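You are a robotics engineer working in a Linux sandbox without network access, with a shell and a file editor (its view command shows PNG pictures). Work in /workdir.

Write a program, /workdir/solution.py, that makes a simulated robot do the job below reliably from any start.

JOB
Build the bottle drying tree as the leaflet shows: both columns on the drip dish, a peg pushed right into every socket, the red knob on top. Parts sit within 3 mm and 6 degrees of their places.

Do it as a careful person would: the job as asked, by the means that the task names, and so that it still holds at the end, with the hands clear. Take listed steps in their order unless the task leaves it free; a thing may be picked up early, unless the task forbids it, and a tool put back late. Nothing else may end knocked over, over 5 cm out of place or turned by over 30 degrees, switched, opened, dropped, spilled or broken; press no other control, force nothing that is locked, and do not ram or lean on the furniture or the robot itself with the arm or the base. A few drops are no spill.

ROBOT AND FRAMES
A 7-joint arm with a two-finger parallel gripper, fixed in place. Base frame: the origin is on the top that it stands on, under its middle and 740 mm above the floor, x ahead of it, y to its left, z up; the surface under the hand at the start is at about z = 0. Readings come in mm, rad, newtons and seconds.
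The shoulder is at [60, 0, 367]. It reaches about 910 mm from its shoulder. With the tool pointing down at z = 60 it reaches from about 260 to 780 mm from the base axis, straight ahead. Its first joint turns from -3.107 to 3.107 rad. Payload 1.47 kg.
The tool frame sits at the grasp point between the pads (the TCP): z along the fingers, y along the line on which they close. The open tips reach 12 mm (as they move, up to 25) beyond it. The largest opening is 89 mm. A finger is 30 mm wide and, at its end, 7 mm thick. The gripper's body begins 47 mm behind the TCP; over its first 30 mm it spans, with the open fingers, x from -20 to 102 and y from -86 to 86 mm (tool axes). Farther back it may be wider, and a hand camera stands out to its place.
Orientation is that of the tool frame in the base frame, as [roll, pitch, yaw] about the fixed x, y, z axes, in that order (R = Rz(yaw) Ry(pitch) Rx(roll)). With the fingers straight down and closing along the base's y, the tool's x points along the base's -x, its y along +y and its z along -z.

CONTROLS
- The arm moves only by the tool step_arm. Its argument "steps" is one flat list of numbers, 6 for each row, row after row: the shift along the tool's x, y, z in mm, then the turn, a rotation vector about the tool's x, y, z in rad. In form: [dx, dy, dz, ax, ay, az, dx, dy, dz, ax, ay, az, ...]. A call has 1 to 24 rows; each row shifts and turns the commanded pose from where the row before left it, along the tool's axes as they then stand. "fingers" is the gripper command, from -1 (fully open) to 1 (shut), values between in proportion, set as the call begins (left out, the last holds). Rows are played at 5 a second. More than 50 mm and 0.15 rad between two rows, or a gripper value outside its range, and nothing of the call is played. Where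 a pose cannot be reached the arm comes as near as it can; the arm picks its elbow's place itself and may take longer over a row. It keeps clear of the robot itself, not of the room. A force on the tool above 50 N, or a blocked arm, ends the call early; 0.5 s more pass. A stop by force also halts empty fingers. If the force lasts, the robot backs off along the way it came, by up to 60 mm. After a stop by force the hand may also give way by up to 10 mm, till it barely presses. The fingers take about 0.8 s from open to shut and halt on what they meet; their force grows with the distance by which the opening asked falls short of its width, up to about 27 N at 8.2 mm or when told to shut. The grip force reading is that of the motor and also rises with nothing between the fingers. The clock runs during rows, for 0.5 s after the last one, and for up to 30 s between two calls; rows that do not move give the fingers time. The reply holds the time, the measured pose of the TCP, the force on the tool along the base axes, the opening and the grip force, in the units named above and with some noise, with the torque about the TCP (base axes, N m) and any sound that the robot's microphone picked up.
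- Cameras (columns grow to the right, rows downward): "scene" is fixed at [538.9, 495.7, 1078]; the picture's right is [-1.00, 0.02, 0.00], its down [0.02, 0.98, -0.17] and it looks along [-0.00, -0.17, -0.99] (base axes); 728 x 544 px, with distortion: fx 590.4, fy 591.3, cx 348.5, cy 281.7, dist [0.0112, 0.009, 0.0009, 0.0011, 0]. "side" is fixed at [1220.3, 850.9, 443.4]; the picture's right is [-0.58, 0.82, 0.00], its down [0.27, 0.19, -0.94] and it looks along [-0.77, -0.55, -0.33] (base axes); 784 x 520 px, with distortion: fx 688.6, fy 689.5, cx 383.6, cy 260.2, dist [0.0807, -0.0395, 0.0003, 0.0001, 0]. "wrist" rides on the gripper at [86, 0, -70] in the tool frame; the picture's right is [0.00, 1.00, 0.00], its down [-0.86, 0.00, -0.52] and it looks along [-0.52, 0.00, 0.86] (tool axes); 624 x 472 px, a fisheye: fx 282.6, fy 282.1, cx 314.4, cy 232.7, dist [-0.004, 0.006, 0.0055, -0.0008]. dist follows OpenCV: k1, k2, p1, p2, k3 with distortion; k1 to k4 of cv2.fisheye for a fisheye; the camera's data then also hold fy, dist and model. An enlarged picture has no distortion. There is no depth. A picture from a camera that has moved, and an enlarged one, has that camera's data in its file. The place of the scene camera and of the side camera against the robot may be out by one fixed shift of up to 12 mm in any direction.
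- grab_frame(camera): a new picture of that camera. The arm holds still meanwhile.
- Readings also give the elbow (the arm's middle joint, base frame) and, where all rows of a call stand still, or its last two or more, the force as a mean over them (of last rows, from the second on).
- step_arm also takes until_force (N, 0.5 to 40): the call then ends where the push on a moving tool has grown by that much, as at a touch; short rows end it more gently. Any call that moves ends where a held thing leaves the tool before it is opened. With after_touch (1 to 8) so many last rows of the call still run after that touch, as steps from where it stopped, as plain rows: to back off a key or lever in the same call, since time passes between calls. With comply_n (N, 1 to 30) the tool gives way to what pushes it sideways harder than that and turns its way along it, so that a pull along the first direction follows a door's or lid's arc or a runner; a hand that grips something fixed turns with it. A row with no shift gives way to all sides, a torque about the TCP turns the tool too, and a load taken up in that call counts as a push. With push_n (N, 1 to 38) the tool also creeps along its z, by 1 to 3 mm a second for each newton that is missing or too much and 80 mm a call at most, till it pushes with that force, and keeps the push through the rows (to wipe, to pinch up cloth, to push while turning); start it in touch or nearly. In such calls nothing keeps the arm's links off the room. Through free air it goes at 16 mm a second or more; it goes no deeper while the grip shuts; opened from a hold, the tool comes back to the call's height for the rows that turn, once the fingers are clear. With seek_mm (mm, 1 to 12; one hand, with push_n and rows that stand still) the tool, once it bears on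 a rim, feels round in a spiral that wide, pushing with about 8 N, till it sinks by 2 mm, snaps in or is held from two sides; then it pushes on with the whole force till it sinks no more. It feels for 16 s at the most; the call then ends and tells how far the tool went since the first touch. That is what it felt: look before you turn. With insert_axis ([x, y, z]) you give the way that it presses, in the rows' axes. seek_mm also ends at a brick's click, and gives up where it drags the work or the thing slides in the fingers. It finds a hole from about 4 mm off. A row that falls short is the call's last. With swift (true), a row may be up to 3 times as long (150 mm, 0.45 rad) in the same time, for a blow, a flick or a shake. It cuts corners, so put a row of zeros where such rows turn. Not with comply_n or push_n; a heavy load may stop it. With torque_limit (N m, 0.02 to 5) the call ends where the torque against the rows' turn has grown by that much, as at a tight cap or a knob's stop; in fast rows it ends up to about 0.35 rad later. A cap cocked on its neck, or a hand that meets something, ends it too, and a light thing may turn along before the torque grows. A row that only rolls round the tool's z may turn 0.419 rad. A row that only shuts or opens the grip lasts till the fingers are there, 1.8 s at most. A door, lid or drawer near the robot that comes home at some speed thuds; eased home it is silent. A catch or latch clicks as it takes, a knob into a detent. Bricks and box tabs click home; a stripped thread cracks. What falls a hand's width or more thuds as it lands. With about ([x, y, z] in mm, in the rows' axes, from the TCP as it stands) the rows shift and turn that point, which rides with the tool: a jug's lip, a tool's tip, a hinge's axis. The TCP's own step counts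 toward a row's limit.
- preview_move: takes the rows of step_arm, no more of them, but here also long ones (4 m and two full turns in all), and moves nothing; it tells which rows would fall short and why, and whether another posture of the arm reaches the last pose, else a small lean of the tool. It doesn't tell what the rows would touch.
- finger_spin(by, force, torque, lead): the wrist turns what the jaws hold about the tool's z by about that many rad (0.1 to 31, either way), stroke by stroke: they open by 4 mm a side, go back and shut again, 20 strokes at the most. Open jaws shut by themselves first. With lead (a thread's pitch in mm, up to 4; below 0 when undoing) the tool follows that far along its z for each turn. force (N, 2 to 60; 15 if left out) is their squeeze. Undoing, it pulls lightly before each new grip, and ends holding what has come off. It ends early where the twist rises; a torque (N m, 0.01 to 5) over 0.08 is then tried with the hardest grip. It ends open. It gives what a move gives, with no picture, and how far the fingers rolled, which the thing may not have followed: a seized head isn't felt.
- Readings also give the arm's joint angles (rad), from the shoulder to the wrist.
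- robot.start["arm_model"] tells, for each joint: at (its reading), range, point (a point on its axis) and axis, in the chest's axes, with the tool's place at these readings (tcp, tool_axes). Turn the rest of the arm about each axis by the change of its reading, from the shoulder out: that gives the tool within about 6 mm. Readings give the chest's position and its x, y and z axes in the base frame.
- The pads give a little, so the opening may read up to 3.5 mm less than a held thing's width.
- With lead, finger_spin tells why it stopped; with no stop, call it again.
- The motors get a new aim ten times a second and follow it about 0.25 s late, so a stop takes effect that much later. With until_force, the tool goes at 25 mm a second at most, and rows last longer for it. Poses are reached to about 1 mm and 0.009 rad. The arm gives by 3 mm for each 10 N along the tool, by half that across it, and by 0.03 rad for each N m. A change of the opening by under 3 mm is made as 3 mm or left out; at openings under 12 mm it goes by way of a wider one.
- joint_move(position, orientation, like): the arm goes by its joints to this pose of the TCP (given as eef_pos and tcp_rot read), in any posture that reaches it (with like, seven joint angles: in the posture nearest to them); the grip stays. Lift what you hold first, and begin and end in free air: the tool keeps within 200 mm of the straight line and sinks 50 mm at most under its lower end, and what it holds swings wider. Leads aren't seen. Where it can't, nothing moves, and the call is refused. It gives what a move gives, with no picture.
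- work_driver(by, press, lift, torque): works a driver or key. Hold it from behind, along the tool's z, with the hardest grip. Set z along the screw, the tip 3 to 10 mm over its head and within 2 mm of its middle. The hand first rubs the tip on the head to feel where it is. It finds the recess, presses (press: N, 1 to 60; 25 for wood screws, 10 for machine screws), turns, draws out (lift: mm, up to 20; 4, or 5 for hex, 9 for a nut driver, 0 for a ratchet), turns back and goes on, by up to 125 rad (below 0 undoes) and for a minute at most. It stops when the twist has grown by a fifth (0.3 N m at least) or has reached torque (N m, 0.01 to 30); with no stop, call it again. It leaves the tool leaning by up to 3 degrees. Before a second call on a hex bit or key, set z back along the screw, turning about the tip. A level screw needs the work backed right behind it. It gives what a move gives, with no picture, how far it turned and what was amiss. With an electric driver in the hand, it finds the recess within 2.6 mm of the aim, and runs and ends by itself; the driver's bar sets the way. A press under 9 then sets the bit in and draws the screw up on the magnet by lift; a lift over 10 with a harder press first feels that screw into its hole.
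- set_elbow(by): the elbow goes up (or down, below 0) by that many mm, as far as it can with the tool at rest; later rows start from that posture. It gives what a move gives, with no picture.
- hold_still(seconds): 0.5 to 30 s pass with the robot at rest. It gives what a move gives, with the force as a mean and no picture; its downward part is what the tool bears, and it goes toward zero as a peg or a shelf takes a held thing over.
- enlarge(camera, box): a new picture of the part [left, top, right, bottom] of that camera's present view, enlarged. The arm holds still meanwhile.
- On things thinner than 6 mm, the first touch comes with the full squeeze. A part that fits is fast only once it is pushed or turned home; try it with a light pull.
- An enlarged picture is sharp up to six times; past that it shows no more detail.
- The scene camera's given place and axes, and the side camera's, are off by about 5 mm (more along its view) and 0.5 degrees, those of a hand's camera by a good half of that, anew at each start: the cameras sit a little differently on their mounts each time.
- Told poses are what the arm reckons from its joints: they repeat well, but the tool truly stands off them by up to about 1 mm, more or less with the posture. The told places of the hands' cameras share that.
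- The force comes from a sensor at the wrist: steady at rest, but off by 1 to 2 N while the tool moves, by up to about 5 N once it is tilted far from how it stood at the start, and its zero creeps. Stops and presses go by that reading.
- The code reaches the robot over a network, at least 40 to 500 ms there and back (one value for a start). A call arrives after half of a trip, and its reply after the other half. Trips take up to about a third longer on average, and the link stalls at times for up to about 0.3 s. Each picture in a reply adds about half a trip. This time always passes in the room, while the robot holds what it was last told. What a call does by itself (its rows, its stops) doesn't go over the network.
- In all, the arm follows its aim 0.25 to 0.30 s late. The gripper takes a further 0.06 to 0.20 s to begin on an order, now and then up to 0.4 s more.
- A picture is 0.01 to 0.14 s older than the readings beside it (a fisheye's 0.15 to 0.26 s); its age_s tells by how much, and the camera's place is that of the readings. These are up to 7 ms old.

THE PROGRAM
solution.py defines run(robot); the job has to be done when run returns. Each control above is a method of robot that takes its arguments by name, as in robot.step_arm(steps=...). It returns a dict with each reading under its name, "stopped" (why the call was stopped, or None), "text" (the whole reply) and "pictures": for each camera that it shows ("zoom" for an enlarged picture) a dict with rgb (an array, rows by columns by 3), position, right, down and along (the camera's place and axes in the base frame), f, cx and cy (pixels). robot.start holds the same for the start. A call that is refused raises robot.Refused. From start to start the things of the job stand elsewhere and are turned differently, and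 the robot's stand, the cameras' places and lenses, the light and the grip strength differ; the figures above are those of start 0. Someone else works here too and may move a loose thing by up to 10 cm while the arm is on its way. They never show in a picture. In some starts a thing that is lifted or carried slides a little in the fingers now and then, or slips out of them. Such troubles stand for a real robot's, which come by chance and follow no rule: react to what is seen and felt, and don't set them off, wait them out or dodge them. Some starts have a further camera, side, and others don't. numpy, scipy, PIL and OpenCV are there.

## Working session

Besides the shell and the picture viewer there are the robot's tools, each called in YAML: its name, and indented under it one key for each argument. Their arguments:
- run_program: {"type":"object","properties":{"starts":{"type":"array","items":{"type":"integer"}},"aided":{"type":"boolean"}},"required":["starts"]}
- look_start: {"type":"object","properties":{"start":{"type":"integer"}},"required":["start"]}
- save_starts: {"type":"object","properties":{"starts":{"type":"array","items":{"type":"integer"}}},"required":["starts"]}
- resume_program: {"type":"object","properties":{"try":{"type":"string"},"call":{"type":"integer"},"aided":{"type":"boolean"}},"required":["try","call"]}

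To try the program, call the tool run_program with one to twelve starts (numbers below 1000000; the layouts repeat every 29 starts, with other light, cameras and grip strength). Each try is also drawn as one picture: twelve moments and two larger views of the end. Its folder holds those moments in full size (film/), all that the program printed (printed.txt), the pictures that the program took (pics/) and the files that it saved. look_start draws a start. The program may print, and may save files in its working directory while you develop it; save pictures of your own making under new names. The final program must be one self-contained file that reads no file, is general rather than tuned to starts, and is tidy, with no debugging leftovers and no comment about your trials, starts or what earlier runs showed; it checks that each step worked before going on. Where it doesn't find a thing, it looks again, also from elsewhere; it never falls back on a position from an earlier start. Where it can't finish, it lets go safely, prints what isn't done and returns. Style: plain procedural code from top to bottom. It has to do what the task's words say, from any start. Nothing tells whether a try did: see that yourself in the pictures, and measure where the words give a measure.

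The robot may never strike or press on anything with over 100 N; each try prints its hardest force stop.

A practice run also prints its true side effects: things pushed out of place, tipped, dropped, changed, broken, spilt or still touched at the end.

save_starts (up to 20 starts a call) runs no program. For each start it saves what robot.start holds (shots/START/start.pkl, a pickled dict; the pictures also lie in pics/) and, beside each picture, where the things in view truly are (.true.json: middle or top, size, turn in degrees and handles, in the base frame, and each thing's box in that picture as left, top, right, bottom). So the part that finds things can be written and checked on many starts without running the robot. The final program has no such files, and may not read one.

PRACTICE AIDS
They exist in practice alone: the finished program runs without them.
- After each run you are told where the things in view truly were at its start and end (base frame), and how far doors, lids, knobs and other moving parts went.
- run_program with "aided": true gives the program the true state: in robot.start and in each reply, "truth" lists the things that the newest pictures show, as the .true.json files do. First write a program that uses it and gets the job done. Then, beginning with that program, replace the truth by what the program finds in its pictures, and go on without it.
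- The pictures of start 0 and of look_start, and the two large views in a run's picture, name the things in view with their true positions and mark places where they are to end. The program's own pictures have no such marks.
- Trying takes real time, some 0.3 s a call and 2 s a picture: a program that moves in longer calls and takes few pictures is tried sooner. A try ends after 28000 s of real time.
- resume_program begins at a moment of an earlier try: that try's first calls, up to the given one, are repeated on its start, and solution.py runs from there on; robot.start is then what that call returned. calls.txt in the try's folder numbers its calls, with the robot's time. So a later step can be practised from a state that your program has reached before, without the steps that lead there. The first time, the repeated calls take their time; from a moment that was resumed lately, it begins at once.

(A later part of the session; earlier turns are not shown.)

```bash
cd /workdir; ls; wc -l src/*.py; cat src/10_head.py src/20_arm.py
```

```text
abserr.py
b1.py
base.py
build.sh
cam.py
dbg.py
drop.py
geo0.npy
geo0.py
geo1.py
geo2.py
kin.py
kin0.py
lib.py
mkres.py
mont.py
offs.py
old_exp.py
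pics
res.py
runs
shares.py
shots
slips.py
solution.py
src
src_v018
start0
sub.py
summ.py
t1.py
t2.py
t3.py
t4.py
t5.py
t6.py
t7.py
trk.py
x1.py
  208 src/10_head.py
  105 src/20_arm.py
  409 src/30_vision.py
  216 src/40_plan.py
  206 src/50_move.py
  517 src/60_task.py
 1661 total
"""Builds the bottle drying tree: a column, four pegs, the second column, four pegs, the knob.

The scene camera finds the parts and the wrist camera measures them, by fitting their edges. Each grip is
chosen so that the arm reaches both the part and its place with room for the hand.
Lengths are in mm and angles in rad; a pose is a 4 x 4 matrix in the base frame.
"""
import math

import cv2
import numpy as np
from scipy.ndimage import gaussian_filter1d, maximum_filter1d
from scipy.spatial.transform import Rotation

X, Y, Z = np.eye(3)
DEG = math.pi / 180
S = {}  # the robot, its newest readings and all that is known about the things


class Trouble(Exception):
    """A step did not work."""


# ---------------------------------------------------------------- poses

def shift(x, y=None, z=None):
    T = np.eye(4)
    T[:3, 3] = x if y is None else (x, y, z)
    return T


def turn(vector):
    T = np.eye(4)
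    T[:3, :3] = Rotation.from_rotvec(vector).as_matrix()
    return T


def turn_about(point, vector):
    return shift(point) @ turn(vector) @ shift(-point)


def apply(T, points):
    return np.asarray(points, float) @ np.swapaxes(T[..., :3, :3], -1, -2) + (
        T[:3, 3] if T.ndim == 2 else T[..., None, :3, 3])


def inverse(T):
    return np.linalg.inv(T)


def norm(v):
    return np.linalg.norm(v, axis=-1)


def rotation_between(A, B):
    return Rotation.from_matrix(A[:3, :3].T @ B[:3, :3]).as_rotvec()


def tool_pose(position, heading, lean=0.0):
    """The tool pointing down, then leaning towards the heading, with its camera on the upper side."""
    return shift(position) @ turn(Z * heading) @ turn(-Y * lean) @ np.diag([1.0, -1, -1, 1])


# ---------------------------------------------------------------- shapes

def solid(profile, sides, T=np.eye(4), marks=(), spacing=2.0):
    """A convex body turned from a profile of (radius, height), with points along its edges.

    Each edge point holds its place, its direction and the normals of the two faces that meet there.
    Marks are further circles on the upper face."""
    a = (np.arange(sides) + 0.5) * 2 * math.pi / sides
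    b = a + math.pi / sides
    wide = math.sqrt(2) if sides == 4 else 1.002
    rings = [np.c_[wide * r * np.cos(a), wide * r * np.sin(a), np.full(sides, z)] for r, z in [*profile, *marks]]
    rings, circles = rings[:len(profile)], rings[len(profile):]
    faces = [np.tile(-Z, (sides, 1))]
    for (r0, z0), (r1, z1) in zip(profile, profile[1:]):
        f = np.c_[(z1 - z0) * np.cos(b), (z1 - z0) * np.sin(b), np.full(sides, r0 - r1)]
        faces.append(f / norm(f)[:, None])
    faces.append(np.tile(Z, (sides, 1)))
    lines = [(v, np.roll(v, -1, 0), faces[i], faces[i + 1]) for i, v in enumerate(rings)]
    lines += [(v, w, f, np.roll(f, 1, 0)) for v, w, f in zip(rings, rings[1:], faces[1:])]
    lines += [(v, np.roll(v, -1, 0), faces[-1], faces[-1] / 2) for v in circles]
    edges = []
    for v, w, left, right in lines:
        length = norm(w[0] - v[0])
        count = max(1, int(length / spacing))
        edges += [np.stack([v + (i + 0.5) / count * (w - v), (w - v) / length, left, right], 1) for i in range(count)]
    edges = np.concatenate(edges) @ T[:3, :3].T
    edges[:, 0] += T[:3, 3]
    normals = np.vstack([-Z, Z, *faces[1:-1]]) @ T[:3, :3].T
    corners = apply(T, np.vstack(rings))
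    return dict(edges=edges, normals=normals, limits=(normals @ corners.T).max(1), corners=corners)


def slab(low, high):
    """A box that only hides things from a camera."""
    return dict(normals=np.vstack([np.eye(3), -np.eye(3)]), limits=np.r_[high, -np.array(low)])


def box(low, high):
    """An obstacle: its pose, its half sizes, and None for a box or the mean radius of a rod or ring."""
    return shift(np.add(low, high) / 2), np.subtract(high, low) / 2, None


def rod(radius, z0, z1, T=np.eye(4), inner=None):
    inner = -radius if inner is None else inner
    return T @ shift(0, 0, (z0 + z1) / 2), np.array([radius - inner, z1 - z0]) / 2, (radius + inner) / 2


def placed(obstacles, T):
    return [(T @ pose, half, radius) for pose, half, radius in obstacles]


def room(points, obstacles):
    """The distance from each point to the nearest obstacle, negative inside."""
    least = np.full(points.shape[:-1], 500.0)
    for pose, half, radius in obstacles:
        p = (points - pose[:3, 3]) @ pose[:3, :3]
        if radius is not None:
            p = np.stack([np.hypot(p[..., 0], p[..., 1]) - radius, p[..., 2]], -1)
        d = np.abs(p) - half
        least = np.minimum(least, norm(np.maximum(d, 0)) + np.minimum(d.max(-1), 0))
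    return least


# ---------------------------------------------------------------- the kit

BOARD_TOP, DISH_FLOOR, HUB_TOP, RIM_TOP, RIM_RADIUS = 12.0, 23.0, 52.0, 39.3, 107.3
COLUMN_HEIGHT, SPIGOT_HEIGHT, SOCKET_DEPTH, PEG_LENGTH = 90.0, 26.0, 23.8, 100.0
YAW_PLAY = 2.2 * DEG  # how far a part turns either way on a spigot
SPIGOT = [(8, 0), (8, 21), (5, SPIGOT_HEIGHT)]
COLUMN_TOP = shift(0, 0, COLUMN_HEIGHT) @ turn(Z * 45 * DEG)
SOCKETS = [turn(Z * k * 90 * DEG) @ shift(40.2, 0, 48.8) @ turn(Y * 38.2 * DEG) for k in range(4)]
RACK_HOLES = [shift(x, y, BOARD_TOP) for x in (-165, 165) for y in (80.5, 34.5, -11.5, -57.5)]
RACKS = [((x - 13, -80, 0), (x + 13, 103, 34)) for x in (-165, 165)]

# The leaflet's steps: the kind of part, the earlier step that carries it (None: the dish) and its place on that.
PEG_SEATS = [T @ shift(0, 0, -SOCKET_DEPTH) for T in SOCKETS]
STEPS = [('column', None, shift(0, 0, HUB_TOP)), *[('peg', 0, T) for T in PEG_SEATS],
         ('column', 0, COLUMN_TOP), *[('peg', 5, T) for T in PEG_SEATS], ('knob', 5, COLUMN_TOP)]

# The board's frame lies on the table under the dish, with y pointing away from the leaflet.
DISH = dict(
    colour='green', middle=Z * 50, radius=125,
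    solids=[solid(SPIGOT, 4, shift(0, 0, HUB_TOP), spacing=1.0),
            solid([(110.5, RIM_TOP - 0.3), (110.5, RIM_TOP)], 120, marks=[(104.1, RIM_TOP)], spacing=9)])
BOARD_BODY = [box((-345, -225, -5), (345, 115, BOARD_TOP)), rod(105, 0, DISH_FLOOR), rod(111, 0, 40, inner=98),
              rod(27, 0, HUB_TOP), rod(11, HUB_TOP, HUB_TOP + SPIGOT_HEIGHT), *[box(*rack) for rack in RACKS]]
LEAFLET_SIDE = [box((-360, -900, 0), (360, -330, 290))] + placed(
    [box((-360, -150, 0), (360, 0, 310))], shift(0, -245, 0) @ turn(X * 20 * DEG))
ROBOT_BODY = [box((-150, -240, 0), (138, 240, 102)), rod(68, 0, 420, shift(60, 0, 0))]
TABLE = [box((-2000, -2000, -200), (2000, 2000, 0))]

# Leans of the tool on a lying peg, each with the depth at which the fingertips' corners stay just off the ground.
LEANS_ON_A_ROD = [(lean, (4.2 - 15 * abs(math.cos(lean * DEG))) / math.sin(lean * DEG))
                  for lean in (47, 62, 75, 90, 105, 118, 133)]

# For each kind of part: its looks, its bulk, the turns that leave it as it is, how it may lie (tilt, roll),
# and how it may be held, as a rule and in a tight spot (a frame on it, its width there, fingertips beyond that
# frame, headings and leans of the tool in degrees, reluctance).
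PARTS = dict(
    column=dict(
        colour='green', middle=Z * 55, radius=72, entry=SPIGOT_HEIGHT,
        solids=[solid([(18, 0), (18, COLUMN_HEIGHT)], 48), solid(SPIGOT, 4, COLUMN_TOP)] + [
            solid([(9.73, -26), (9.73, 0)], 32, T, marks=[(6.1, -1.5)]) for T in SOCKETS],
        body=[rod(18, 0, COLUMN_HEIGHT)] + placed([box((-8, -8, 0), (8, 8, SPIGOT_HEIGHT))], COLUMN_TOP) + [
            rod(9.8, -30, 0, T) for T in SOCKETS],
        balls=np.array([[0, 0, z, 20] for z in (12, 34, 56, 78)] + [[0, 0, 107, 11]] + [
            [*apply(T, Z * z), 11] for T in SOCKETS for z in (-6, -20)]),
        turns=[turn(Z * k * 90 * DEG) for k in range(4)],
        rests=[(0, 0), (67 * DEG, 45 * DEG), (113 * DEG, 45 * DEG)],
        holds=[(shift(Z * 104.7), 16, 13, [45], [0], 0.0),
               (shift(Z * 111.5), 16, 13, [45], range(-90, 91, 10), 0.6),
               (shift(Z * 76), 36, 13, range(0, 90, 15), range(-130, 131, 10), 0.3),
               (shift(Z * 72), 36, 7, [45], range(-130, 131, 5), 0.6),
               (shift(Z * 82), 36, 7, range(0, 90, 10), range(40, 91, 10), 1.0),
               (shift(Z * 7), 36, 10, range(0, 90, 15), range(-170, 181, 10), 2.0),
               (SOCKETS[0] @ shift(Z * -5), 19.5, 7, range(0, 360, 15), range(0, 91, 15), 4.0)],
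        rare_holds=[(shift(Z * 106), 16, 5, [45], range(-130, 131, 10), 2.0),
                    (shift(Z * 45), 36, 4, [45], range(-170, 181, 10), 2.0),
                    (shift(Z * 3), 36, 4, range(0, 90, 15), range(-170, 181, 10), 2.5)]),
    peg=dict(
        colour=None, middle=Z * 50, radius=62, entry=SOCKET_DEPTH,
        solids=[solid([(4, 0), (6, 2), (6, 98), (4, PEG_LENGTH)], 32, spacing=2.5)],
        body=[rod(6, 0, PEG_LENGTH)],
        balls=np.array([[0, 0, z, 7] for z in range(5, 100, 10)], float),
        turns=[turn(Z * k * 15 * DEG) for k in range(24)],
        rests=[(0, 0), (90 * DEG, 0)],
        holds=[(shift(Z * 82), 12, 13, [0], (-15, 0, 15, 27, 38), 0.0),
               (shift(Z * 82), 12, 13, [0], (50, 62, 75), 0.8),
               *[(shift(Z * 80), 12, beyond, [0], (lean, -lean), 1.5) for lean, beyond in LEANS_ON_A_ROD[1:4]]],
        rare_holds=[(shift(Z * z), 12, beyond, [0], (lean, -lean), 2.5) for z in (52, 66, 82, 96)
                    for lean, beyond in LEANS_ON_A_ROD]),
    knob=dict(
        colour='red', middle=Z * 28, radius=45, entry=SPIGOT_HEIGHT,
        solids=[solid([(17.9, 0), (17.9, 31.8), (6.8, 39.4)], 48),
                solid([(6.8, 39.4), (15.9, 45.8), (15.9, 55.4), (14.4, 58.2), (12.4, 59.6), (7, 61.9)], 40)],
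        body=[rod(18, 0, 32), rod(16, 32, 62)],
        balls=np.array([[0, 0, 10, 20], [0, 0, 26, 20], [0, 0, 48, 17]], float),
        turns=[turn(Z * k * 15 * DEG) for k in range(24)],
        rests=[(0, 0), (90 * DEG, 0)],
        holds=[(shift(Z * 24), 36, 13, [0], range(-120, 121, 10), 0.0),
               (shift(Z * 20), 36, 6, [0], range(-120, 121, 10), 0.5)],
        rare_holds=[(shift(Z * 10), 36, 4, [0], range(-170, 181, 10), 2.0),
                    (shift(Z * 51), 32, 5, [0], range(-120, 121, 10), 2.0),
                    (shift(Z * 31) @ turn(X * 90 * DEG), 62, 5, [0, 180], [0], 4.0)]))


# ---------------------------------------------------------------- the arm's geometry

SHOULDER = np.array([60.0, 0, 367])
LINKS = np.array([SHOULDER, [0, 0, 0], [0, 0, 293], [52.5, 0, 0], [-77.5, 0, 342.5], [0, 0, 0], [-76, 0, 97]])
FLANGE_TO_TCP = 149.8
JOINT_LOW = np.array([-2.9, -1.9, -1, 0.3, -2.5, -1.5, -2.85])
JOINT_HIGH = np.array([2.9, 1.95, 1, 3.08, 2.5, 2.9, 2.85])


def forward(q):
    """Tool poses and the places of the seven joints, for rows of joint angles."""
    R, p, joints = np.eye(3), np.zeros((len(q), 3)), []
    for i, link in enumerate(LINKS):
        p = p + R @ link
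        joints.append(p)
        R = R @ Rotation.from_rotvec(q[:, i, None] * (Y if i % 2 else Z)).as_matrix()
    T = np.tile(np.eye(4), (len(q), 1, 1))
    T[:, :3, :3], T[:, :3, 3] = R * [-1, -1, 1], p + FLANGE_TO_TCP * R[..., 2]
    return T, np.stack(joints, 1)


def posture_for_roll(T, roll):
    """Joint angles with the elbow up for given angles of the last joint, and how far they miss the pose."""
    z = T[..., :3, 2]
    out = np.cos(roll)[..., None] * T[..., :3, 0] - np.sin(roll)[..., None] * T[..., :3, 1]
    wrist = T[..., :3, 3] - (97 + FLANGE_TO_TCP) * z - 76 * out - SHOULDER
    upper, lower = math.hypot(52.5, 293), math.hypot(77.5, 342.5)
    span, radius = norm(wrist), norm(wrist[..., :2])
    q1, slope = np.arctan2(wrist[..., 1], wrist[..., 0]), np.arctan2(radius, wrist[..., 2])
    at_shoulder = np.arccos(np.clip((upper ** 2 + span ** 2 - lower ** 2) / (2 * upper * span), -1, 1))
    at_wrist = np.arccos(np.clip((lower ** 2 + span ** 2 - upper ** 2) / (2 * lower * span), -1, 1))
    q2 = slope - at_shoulder - math.atan2(52.5, 293)
    bend = slope + at_wrist + math.atan2(77.5, 342.5)
    forearm = np.stack([np.sin(bend) * np.cos(q1), np.sin(bend) * np.sin(q1), np.cos(bend)], -1)
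    side = np.stack([-np.sin(q1), np.cos(q1), 0 * q1], -1)
    hinge = np.cross(out, z)
    q5 = np.arctan2(-(hinge * np.cross(side, forearm)).sum(-1), (hinge * side).sum(-1))
    q6 = np.arctan2((z * np.cross(hinge, forearm)).sum(-1), (z * forearm).sum(-1))
    q = np.stack([q1, q2, 0 * q1, bend - q2, q5, q6, roll + 0 * q1], -1)
    return q, (forearm * hinge).sum(-1), span, radius


def postures(T, near=None):
    """The best joint angles for each of the poses T, and their awkwardness (infinite if out of reach)."""
    rolls = np.linspace(JOINT_LOW[6], JOINT_HIGH[6], 58)
    step = rolls[1] - rolls[0]
    miss = posture_for_roll(T[:, None], rolls[None])[1]
    i, j = np.nonzero(miss[:, :-1] * miss[:, 1:] <= 0)
    change = miss[i, j] - miss[i, j + 1] + 1e-12
    q, _, span, radius = posture_for_roll(T[i], rolls[j] + step * miss[i, j] / change)
    cost = (0.12 * q[:, 4] ** 2 + 0.02 * q[:, 6] ** 2 + 2 * np.maximum(np.abs(q[:, 6]) - 2.3, 0) ** 2
            + (np.maximum(span - 610, 0) / 35) ** 2 + (np.maximum(200 - span, 0) / 60) ** 2
            + (np.maximum(180 - radius, 0) / 70) ** 2 + 8 * np.maximum(0.3 - np.abs(change) / step, 0) ** 2)
    cost[(q < JOINT_LOW - 1e-6).any(1) | (q > JOINT_HIGH + 1e-6).any(1) | (span > 647) | (radius < 100)] = np.inf
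    rank = cost if near is None else cost + 10 * norm(q - np.broadcast_to(near, (len(T), 7))[i])
    order = np.argsort(-rank)
    best, best_cost = np.zeros((len(T), 7)), np.full(len(T), np.inf)
    best[i[order]], best_cost[i[order]] = q[order], cost[order]
    return best, best_cost


def tip_reach(opening):
    return float(np.interp(opening, [0, 16, 36, 60, 89], [24.5, 25.4, 24.6, 21.2, 12.4]))


def hand_balls(opening):
    """The hand as balls (x, y, z, radius) in the tool frame."""
    y, tip = opening / 2, tip_reach(opening)
    half = [[x, y + 3.5, tip - z, 3.5] for x in (-12, 0, 12) for z in (3.3, 13, 25, 38)]
    half += [[0, y + 8, tip - 18, 7.5], [0, y + 8, tip - 32, 7.5], [0, y + 14, tip - 46, 14], [0, y + 30, tip - 60, 10],
             [0, y + 36, tip - 72, 10], [15, 43, -51, 8], [-15, 43, -51, 8], [0, 28, -67, 24], [0, 22, -100, 32],
             [0, 12, -135, 40], [0, 50, -152, 14]]
    middle = [[0, 0, -67, 24], [15, 0, -51, 8], [-15, 0, -51, 8], [-45, 0, -98, 19], [-45, 0, -118, 19],
              [90, 0, -74, 21], [62, 0, -98, 9]] + [[0, 0, z, 42] for z in (-170, -205, -240, -265)]
    return np.vstack([half, np.array(half) * [1, -1, 1, 1], middle])


def hand_slabs(opening):
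    """The parts of the hand that its camera sees."""
    y, tip = opening / 2, tip_reach(opening)
    slabs = [slab((-24, -52, -140), (26, 52, -41))]
    for x, y0, y1, z0, z1 in ((16.5, y + 0.3, y + 8, tip - 50, tip + 1), (11, y + 5, y + 16, tip - 50, tip - 9),
                              (17, y + 1, y + 28, tip - 75, tip - 34), (9, y + 10, y + 48, tip - 85, tip - 46)):
        slabs += [slab((-x, y0, z0), (x, y1, z1)), slab((-x, -y1, z0), (x, -y0, z1))]
    return slabs


def arm_balls(q, opening):
    """Centres and radii of balls that cover the hand, the wrist and the forearm, for rows of joint angles."""
    T, joints = forward(q)
    hand = hand_balls(opening)
    forearm = [joints[:, 4] + share * (joints[:, 3] - joints[:, 4]) for share in (0, 0.2, 0.4)]
    return np.concatenate([apply(T, hand[:, :3]), np.stack(forearm, 1)], 1), np.r_[hand[:, 3], 68, 62, 58]


def hidden_by_arm(q, eye, points):
    """Which points the arm hides, or nearly hides, from a fixed camera."""
    centres, radii = arm_balls(q[None], 89)
    joints = forward(q[None])[1][0]
    links = np.vstack([np.linspace(joints[1], joints[3], 6), np.linspace(joints[3], joints[4], 7)])
    centres, radii = np.vstack([centres[0], links]) - eye, np.r_[radii, np.full(len(links), 85)]
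    rays = (points - eye) / norm(points - eye)[:, None]
    return (norm(np.cross(rays[:, None], centres)) < radii + 10).any(1)
```

```bash
cd /workdir; cat src/30_vision.py
```

```text
# ---------------------------------------------------------------- cameras

def camera(picture, name):
    """A picture with its camera's pose, corrected by what has been learnt about that camera."""
    told = shift(picture['position'])
    told[:3, :3] = Rotation.from_matrix(np.c_[picture['right'], picture['down'], picture['along']]).as_matrix()
    view = dict(picture, name=name, told=told, pose=told @ S['correction'][name])
    view['smooth'] = cv2.GaussianBlur(picture['rgb'].astype(np.float32), (0, 0), 0.8)
    view['blockers'] = [(S['tool'], hand_slabs(S['opening']))] if name == 'wrist' else []
    return view


def project(view, points):
    p = apply(inverse(view['pose']), points)
    model, k = view.get('model'), view.get('dist')
    if model == 'fisheye':
        r = norm(p[..., :2]) + 1e-9
        a = np.arctan2(r, p[..., 2])
        xy = p[..., :2] * (a * (1 + k[0] * a ** 2 + k[1] * a ** 4 + k[2] * a ** 6 + k[3] * a ** 8) / r)[..., None]
    else:
        xy = p[..., :2] / np.maximum(p[..., 2:], 1)
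        if model:
            r2 = np.minimum((xy ** 2).sum(-1, keepdims=True), 2)
            xy = xy * (1 + k[0] * r2 + k[1] * r2 ** 2)
    return xy * [view['f'], view.get('fy', view['f'])] + [view['cx'], view['cy']]


def in_picture(view, uv, border=0):
    height, width = view['rgb'].shape[:2]
    return (uv >= border).all(-1) & (uv < [width - border, height - border]).all(-1)


def at_height(view, uv, z):
    """The point at height z that a pixel of an enlarged picture shows."""
    ray = view['pose'][:3, :3] @ [(uv[0] - view['cx']) / view['f'], (uv[1] - view['cy']) / view['f'], 1]
    eye = view['pose'][:3, 3]
    return eye + ray * (z - eye[2]) / ray[2]


def from_above(view, image, z, low, high, cell):
    """An image redrawn on the level plane at height z, and the place that each of its pixels shows."""
    x, y = np.meshgrid(np.arange(low[0], high[0], cell), np.arange(low[1], high[1], cell))
    places = np.dstack([x, y, np.full(x.shape, z)])
    return cv2.remap(image, project(view, places).astype(np.float32), None, cv2.INTER_LINEAR), places


def tint(view, colour):
    """How surely each pixel has the colour of the green or the red parts, from 0 to 1."""
    if colour not in view:
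        r, g, b = cv2.split(view['smooth'])
        if colour == 'green':
            view[colour] = np.clip(np.minimum((g - r) / (g + r + 12), (g - b) / (g + b + 12) + 0.05) / 0.12, 0, 1)
        else:
            view[colour] = np.clip(((r - g) / (r + g + 12) - 0.36) / 0.16, 0, 1)
    return view[colour]


def shades(colours):
    """Brightness and two colour differences, on a scale on which edges count alike in light and in shade."""
    return np.log(colours + 14) @ np.float32([[1 / 3, -2, 0], [1 / 3, 2, 1.5], [1 / 3, 0, -1.5]])


# ---------------------------------------------------------------- fitting a part's edges to a picture

def behind(convex, eye, points):
    """Which points lie within or behind a convex body."""
    along = (points - eye) @ convex['normals'].T
    free = convex['limits'] - 0.15 - convex['normals'] @ eye
    share = free / np.where(along == 0, 1e-9, along)
    return np.where(along < 0, share, 0).max(1) < np.minimum(np.where(along >= 0, share, 1).min(1), 1)


def visible_edges(view, part, T, blockers):
    """A part's edge points in sight: places, pixels, outward directions in the picture, and which are outline."""
    eye = view['pose'][:3, 3]
    own_eye = apply(inverse(T), eye)
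    found = []
    for body in part['solids']:
        edges = body['edges']
        ray = own_eye - edges[:, 0]
        slant = (edges[:, 1:] @ (ray / norm(ray)[:, None])[..., None])[..., 0]
        facing = slant[:, 1:]
        outline = facing[:, 0] * facing[:, 1] < 0
        keep = outline | ((facing.min(1) > 0.1) & ((edges[:, 2] * edges[:, 3]).sum(1) < 0.8))
        keep &= np.abs(slant[:, 0]) < 0.97
        edges, outline = edges[keep], outline[keep]
        keep = np.ones(len(edges), bool)
        for other in part['solids']:
            if other is not body:
                keep &= ~behind(other, own_eye, edges[:, 0])
                outline &= ~behind(other, own_eye, 2 * edges[:, 0] - own_eye)
        found.append((edges[keep], outline[keep]))
    edges, outline = (np.concatenate(column) for column in zip(*found))
    points = apply(T, edges[:, 0])
    uv = project(view, points)
    keep = in_picture(view, uv, 4)
    for pose, bodies in view['blockers'] + list(blockers):
        back = inverse(pose)
        for body in bodies:
            keep[keep] = ~behind(body, apply(back, eye), apply(back, points[keep]))
    edges, points, uv = edges[keep], points[keep], uv[keep]
    run = project(view, points + 0.1 * edges[:, 1] @ T[:3, :3].T) - uv
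    across = np.c_[run[:, 1], -run[:, 0]] / (norm(run)[:, None] + 1e-9)
    outward = project(view, points + 0.1 * (edges[:, 2] + edges[:, 3]) @ T[:3, :3].T) - uv
    return points, uv, across * np.where((across * outward).sum(1) < 0, -1, 1)[:, None], outline[keep]


def edge_evidence(view, part, edges, span):
    """For each edge point: its pixels of sideways motion for each mm, how much the picture looks like
    that edge at each pixel from -span to span across it, and the exact offsets of those pixels' edges."""
    points, uv, across, outline = edges
    steps = np.arange(-span - 2, span + 3)
    lines = uv[:, None] + steps[:, None] * across[:, None]
    sideways = (across[:, ::-1] * [-1, 1])[:, None]

    def sample(image):
        return sum(cv2.remap(image, (lines + side * sideways).astype(np.float32), None, cv2.INTER_LINEAR,
                             borderMode=cv2.BORDER_REPLICATE) for side in (-2, 0, 2)) / 3

    colours = sample(view['smooth'])
    slope, jump = (norm(values[:, 2:] - values[:, :-2]) for values in (colours, shades(colours)))
    jump = np.maximum(jump - np.median(jump, axis=1, keepdims=True), 0)
    strength = (jump ** 2 / (jump ** 2 + 0.08 ** 2) + jump / (jump + 0.5))[:, 1:-1] / 2
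    if part['colour']:
        colour = maximum_filter1d(sample(tint(view, part['colour'])), 3, axis=1)
        inside, outside = colour[:, :-4], colour[:, 4:]
        strength *= np.where(outline[:, None], 0.3 + 0.45 * inside + 0.45 * np.maximum(inside - outside, 0),
                             0.25 + 0.6 * np.maximum(inside, outside))
    left, middle, right = slope[:, :-2], slope[:, 1:-1], slope[:, 2:]
    strength *= (middle >= left) & (middle > right)
    exact = steps[2:-2] + np.clip((left - right) / np.minimum(2 * (left + right - 2 * middle), -1e-6), -0.5, 0.5)
    local = apply(inverse(view['pose']), points)
    motion = np.c_[across, -(across * local[:, :2]).sum(1) / local[:, 2]] * (view['f'] / local[:, 2:])
    return motion @ view['pose'][:3, :3].T, strength, exact


def nearest_edges(strength, exact):
    """The offset of the likeliest edge on each line, and the weight that it deserves."""
    span = strength.shape[1] // 2
    best = (strength * np.exp(-(exact / span) ** 2)).argmax(1)
    rows = np.arange(len(best))
    offset = exact[rows, best]
    return offset, strength[rows, best] / (1 + (3 * offset / span) ** 2) ** 2


def fit(view, part, T, doubt, blockers=(), frame=None):
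    """The pose near T at which a part's edges meet those of the picture, and the share of them that do.

    doubt is the spread of T: three shifts and three turns, along and about the axes of frame."""
    frame = shift(apply(T, part['middle'])) if frame is None else frame
    doubt, axes, random = np.array(doubt, float), frame[:3, :3], np.random.default_rng(0)

    def pose(x):
        return frame @ shift(x[:3] * doubt[:3]) @ turn(x[3:] * doubt[3:]) @ inverse(frame) @ T

    def evidence(x, edges, span):
        motion, strength, exact = edge_evidence(view, part, edges, span)
        arm = edges[0] - apply(frame, x[:3] * doubt[:3])
        return np.c_[motion @ axes, np.cross(arm, motion) @ axes] * doubt, strength, exact

    def search(x, edges, scale):
        span = int(np.clip(3 * norm(evidence(x, edges, 2)[0]).mean() * scale, 8, 90))
        J, strength, _ = evidence(x, edges, span)
        strength[:, [0, -1]] = 0
        rows, mean, root = np.arange(len(J)), np.zeros(6), np.eye(6) * scale
        for blur in np.geomspace(max(span / 9, 1.5), 1.0, 7):
            field = np.minimum(gaussian_filter1d(strength, blur, axis=1) * blur * 2.5, 0.9)
            tries = mean + random.standard_normal((1200, 6)) @ root.T
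            columns = np.clip(np.rint(tries @ J.T).astype(int) + span, 0, 2 * span)
            score = field[rows, columns].mean(1) - 0.004 * ((x + tries) ** 2).sum(1)
            best = tries[np.argsort(-score)[:40]]
            mean, root = best[:10].mean(0), np.linalg.cholesky(1.3 * np.cov(best.T) + 1e-9 * np.eye(6))
        return x + mean, 0.0

    def refine(x, edges, span):
        J, strength, exact = evidence(x, edges, span)
        offset, weight = nearest_edges(strength, exact)
        weighted = J.T * weight / 2
        return (x + np.linalg.solve(weighted @ J + np.eye(6), weighted @ offset - x),
                float(np.mean((np.abs(offset) < 1.5) & (weight > 0.04))))

    x, share = np.zeros(6), 0.0
    for stage, size in [(search, 1.0), (search, 0.35)] + [(refine, span) for span in (7, 5, 4, 3, 3)]:
        edges = visible_edges(view, part, pose(x), blockers)
        if len(edges[0]) < 12:
            return T, 0.0
        x, share = stage(x, edges, size)
    return pose(x), share


def calibrate(views, board):
    """The wrist camera's correction and the board's pose that best explain several pictures of the dish."""
    doubt = np.array([3, 3, 3, 0.005, 0.005, 0.005, 50, 50, 0.3, 0.001, 0.001, 0.2])
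    x = np.zeros(12)
    points = []
    for view, seen in views:
        places, uv, across, _ = edges = visible_edges(view, DISH, seen, ())
        motion, strength, exact = edge_evidence(view, DISH, edges, 3)
        offset, weight = nearest_edges(strength, exact)
        points.append((apply(inverse(seen), places), uv + offset[:, None] * across, across,
                       weight * norm(motion) ** -2 * 100 / weight.sum()))

    def poses(x):
        return shift(x[:3]) @ turn(x[3:6]), shift(-Z * board[2, 3]) @ board @ shift(x[6:9]) @ turn(x[9:])

    def errors(x):
        correction, T = poses(x)
        return np.concatenate([
            ((project(dict(view, pose=view['told'] @ correction), apply(T, own)) - uv) * across).sum(1) * weight ** 0.5
            for (view, _), (own, uv, across, weight) in zip(views, points)] + [x / doubt])

    for _ in range(4):
        e = errors(x)
        J = np.stack([(errors(x + 1e-4 * step) - e) / 1e-4 for step in np.eye(12)], 1)
        x = x - np.linalg.lstsq(J, e, rcond=None)[0]
    return *poses(x), norm(errors(x)[:-12]) / math.sqrt(100 * len(views))


# ---------------------------------------------------------------- finding things

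WORK_LOW, WORK_HIGH, CELL = (0, -400), (1050, 800), 2.0


def find_dish(view):
    """The middle of the dish's green rim on the table, or None."""
    green, places = from_above(view, tint(view, 'green'), RIM_TOP, WORK_LOW, WORK_HIGH, CELL)
    radius = np.hypot(*np.mgrid[-62:63, -62:63]) * CELL
    ring, within = np.abs(radius - RIM_RADIUS) < 4, np.abs(radius - RIM_RADIUS + 14) < 5
    votes = cv2.filter2D(green, -1, ring / ring.sum() - within / within.sum())
    return places.reshape(-1, 3)[votes.argmax()] * [1, 1, 0] if votes.max() > 0.13 else None


def corners_of(part, T):
    return apply(T, np.vstack([body['corners'] for body in part['solids']]))


def silhouette(view, part, T, scale=1.0, grow=0):
    """The pixels that a part covers, in a picture shrunk by scale."""
    mask = np.zeros([int(n * scale) for n in view['rgb'].shape[:2]], np.uint8)
    for body in part['solids']:
        uv = np.clip((project(view, apply(T, body['corners'])) + 0.5) * scale - 0.5, -3000, 3000)
        cv2.fillConvexPoly(mask, cv2.convexHull(np.int32(uv * 16)), 1, shift=4)
    return cv2.dilate(mask, np.ones((2 * grow + 1, 2 * grow + 1), np.uint8)) if grow else mask


def loose_colour(view, colour, known):
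    """The pixels of a colour that belong neither to the dish nor to the known things."""
    mask = (tint(view, colour) > 0.5).astype(np.uint8)
    pixels = view['f'] / norm(view['pose'][:3, 3] - S['board'][:3, 3])
    grow = int(2.5 * pixels) + 1
    mask[silhouette(view, dict(solids=DISH['solids'][:1]), S['board'], grow=grow) > 0] = 0
    a = np.linspace(0, 2 * math.pi, 60)
    rim = apply(S['board'], np.c_[RIM_RADIUS * np.cos(a), RIM_RADIUS * np.sin(a), np.full(len(a), RIM_TOP - 1)])
    cv2.polylines(mask, [np.int32(np.clip(project(view, rim), -9000, 9000))], True, 0, int(10 * pixels) + 2)
    for thing in known:
        if PARTS[thing['kind']]['colour'] == colour:
            mask[silhouette(view, PARTS[thing['kind']], thing['pose'], grow=grow) > 0] = 0
    size = int(11 * pixels) | 1
    return cv2.morphologyEx(mask, cv2.MORPH_OPEN, cv2.getStructuringElement(cv2.MORPH_ELLIPSE, (size, size)))


def on_table(point):
    """Whether a place is on this side of the leaflet and off the robot's stand."""
    own = apply(inverse(S['board']), point)
    return -262 < own[1] < 450 and abs(own[0]) < 560 and not (point[0] < 125 and abs(point[1]) < 220)


def find_patches(view, kind, known):
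    """The places of the patches that have the colour and about the size of a kind of part."""
    mask = loose_colour(view, PARTS[kind]['colour'], known)
    plan, places = from_above(view, mask, 40.0, WORK_LOW, WORK_HIGH, CELL)
    count, labels = cv2.connectedComponents(cv2.dilate(plan, np.ones((5, 5), np.uint8)))
    patches = [places[(labels == i) & (plan > 0)] for i in range(1, count)]
    least = 900 if kind == 'column' else 400
    return [p.mean(0) for p in sorted(patches, key=len, reverse=True)
            if least < len(p) * CELL ** 2 < 16 * least and on_table(p.mean(0))]


def ground(point):
    """The height of the table, the board or the dish's floor under a point."""
    x, y, _ = apply(inverse(S['board']), point)
    level = DISH_FLOOR if math.hypot(x, y) < 105 else BOARD_TOP if abs(x) < 345 and -225 < y < 115 else 0.0
    return S['board'][2, 3] + level


def resting(part, point, heading, tilt, roll):
    """The pose of a part that lies in a given way with its middle over a point."""
    T = turn(Z * heading) @ turn(Y * tilt) @ turn(Z * roll)
    lowest = min((body['corners'] @ T[2, :3]).min() for body in part['solids'])
    middle = apply(T, part['middle'])
    return shift(point[0] - middle[0], point[1] - middle[1], ground(point) - lowest) @ T


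def grounded(view, part, T):
    """A measured pose, moved along the line of sight to touch the ground if it nearly does."""
    gap = min(corner[2] - ground(corner) for corner in corners_of(part, T)[::3])
    ray = apply(T, part['middle']) - view['pose'][:3, 3]
    return shift(-ray * gap / ray[2]) @ T if abs(gap) < 4 and ray[2] < -0.5 * norm(ray) else T


def match_outline(view, part, mask, ways):
    """Poses of a part whose outline covers a patch, best first, from ways to lie (heading, tilt, roll)."""
    scale = 0.2
    patch = cv2.resize(mask * 255, [int(n * scale) for n in mask.shape[::-1]], interpolation=cv2.INTER_AREA) > 127
    centre = np.argwhere(patch).mean(0)[::-1]
    rough = dict(solids=[dict(corners=b['corners'][::4 if len(b['corners']) > 40 else 1]) for b in part['solids']])
    point = at_height(view, centre / scale, 40)
    matches = []
    for way in ways:
        T = resting(part, point, *way)
        for _ in range(2):
            drawn = np.argwhere(silhouette(view, rough, T, scale))
            if len(drawn):
                z = apply(T, part['middle'])[2]
                T = shift(at_height(view, centre / scale, z) - at_height(view, drawn.mean(0)[::-1] / scale, z)) @ T
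        drawn = silhouette(view, rough, T, scale) > 0
        matches.append(((drawn & patch).sum() / (drawn | patch).sum(), T))
    return sorted(matches, key=lambda match: -match[0])


def recognise(view, kind, known):
    """The pose of the column or knob in the middle of an enlarged picture, or None."""
    part = PARTS[kind]
    mask = loose_colour(view, part['colour'], known)
    count, labels, stats, centres = cv2.connectedComponentsWithStats(cv2.dilate(mask, np.ones((15, 15), np.uint8)))
    if count < 2:
        return None
    worth = stats[1:, 4] / (100 + norm(centres[1:] - np.array(mask.shape[::-1]) / 2)) ** 2
    mask = mask * (labels == 1 + worth.argmax())
    if mask.sum() < 500:
        return None
    rolls = (0,) if kind == 'knob' else range(0, 90, 18)
    usual = [(h * DEG, tilt, roll) for tilt, roll in part['rests'] for h in range(0, 360 if tilt else 90, 10)]
    unusual = [(h * DEG, t * DEG, r * DEG) for t in range(20, 181, 20) for h in range(0, 360, 18) for r in rolls]
    best, best_score = None, 0.0
    for ways, doubt in ((usual, [2, 2, 3, 0.03, 0.03, 0.06]), (unusual, [3, 3, 8, 0.12, 0.12, 0.12])):
        tried = []
        for overlap, T in match_outline(view, part, mask, ways):
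            if overlap < 0.45 or len(tried) == (3 if ways is usual else 6):
                break
            if all(T[:3, 2] @ other[:3, 2] < math.cos(25 * DEG) for other in tried):
                tried.append(T)
                T, share = fit(view, part, T, doubt, blockers_of(known))
                if share > best_score:
                    best, best_score = T, share
        if best_score > 0.7:
            break
    return best if best_score > 0.45 else None


def paleness(view):
    """How white rather than brown each pixel is."""
    return np.log((view['smooth'][..., 2] + 8) / (view['smooth'][..., 0] + 8)) + 3


def looks_white(view, T):
    """Whether a picture is paler where it should show a peg than round about."""
    inside, near, far = (silhouette(view, PARTS['peg'], T, grow=grow) > 0 for grow in (0, 3, 14))
    pale = paleness(view)
    return inside.any() and (far & ~near).any() and np.median(pale[inside]) > np.median(pale[far & ~near]) + 0.015


def find_rods(view, known, z=22.0):
    """Places and headings of streaks that are whiter than both their sides and as wide as a peg, the clearest first."""
    taken = np.zeros(view['rgb'].shape[:2], np.float32)
    grow = int(2 * view['f'] / norm(view['pose'][:3, 3] - S['board'][:3, 3])) + 1
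    for thing in known:
        taken += silhouette(view, PARTS[thing['kind']], thing['pose'], grow=grow)
    free = (taken == 0) * (1 - tint(view, 'green'))
    low, high, cell = S['board'][:2, 3] - 560, S['board'][:2, 3] + 560, 1.5
    weight, places = from_above(view, free, z, low, high, cell)
    plan = from_above(view, paleness(view) * free, z, low, high, cell)[0]
    best, heading = np.zeros(plan.shape, np.float32), np.zeros(plan.shape)
    y, x = np.mgrid[-34:35, -34:35] * cell
    for a in np.arange(0, 180, 6) * DEG:
        along, across = x * math.cos(a) + y * math.sin(a), y * math.cos(a) - x * math.sin(a)
        means, shares = [], []
        for side, half in ((0, 3.5), (-10.5, 2.5), (10.5, 2.5)):
            strip = np.float32((np.abs(along) < 46) & (np.abs(across - side) < half))
            shares.append(cv2.filter2D(weight, -1, strip / strip.sum()))
            means.append(cv2.filter2D(plan, -1, strip / strip.sum()) / (shares[-1] + 1e-6))
        score = (means[0] - np.maximum(means[1], means[2])) * (np.min(shares, 0) > 0.4) * shares[0]
        heading[score > best], best = a, np.maximum(score, best)
    peaks = np.argwhere((best == cv2.dilate(best, np.ones((25, 25), np.uint8))) & (best > 0.025))
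    rods = [(best[i, j], places[i, j], heading[i, j]) for i, j in peaks if on_table(places[i, j])]
    return [found[1:] for found in sorted(rods, key=lambda found: -found[0])]


def recognise_peg(view, known):
    """The pose of a fallen peg in an enlarged picture, or None."""
    part, eye = PARTS['peg'], view['pose'][:3, 3]
    best, best_share = None, 0.6
    for point, heading in find_rods(view, known)[:2]:
        for slope in np.array([0, 12, -12, 25, -25, 45, -45]) * DEG:
            T = resting(part, point, heading, 90 * DEG - slope, 0)
            middle = apply(T, part['middle'])
            T = shift(eye + (point - eye) * (middle[2] - eye[2]) / (point[2] - eye[2]) - middle) @ T
            frame = T @ shift(part['middle'])
            T, share = fit(view, part, T, [5, 2.5, 7, 0.05, 0.1, 0.001], blockers_of(known), frame)
            if share > best_share + 0.02 and looks_white(view, T):
                best, best_share = T, share
    return best


def blockers_of(things):
    racks = [(S['board'], [slab(*rack) for rack in RACKS])]
    return racks + [(thing['pose'], PARTS[thing['kind']]['solids']) for thing in things]
```

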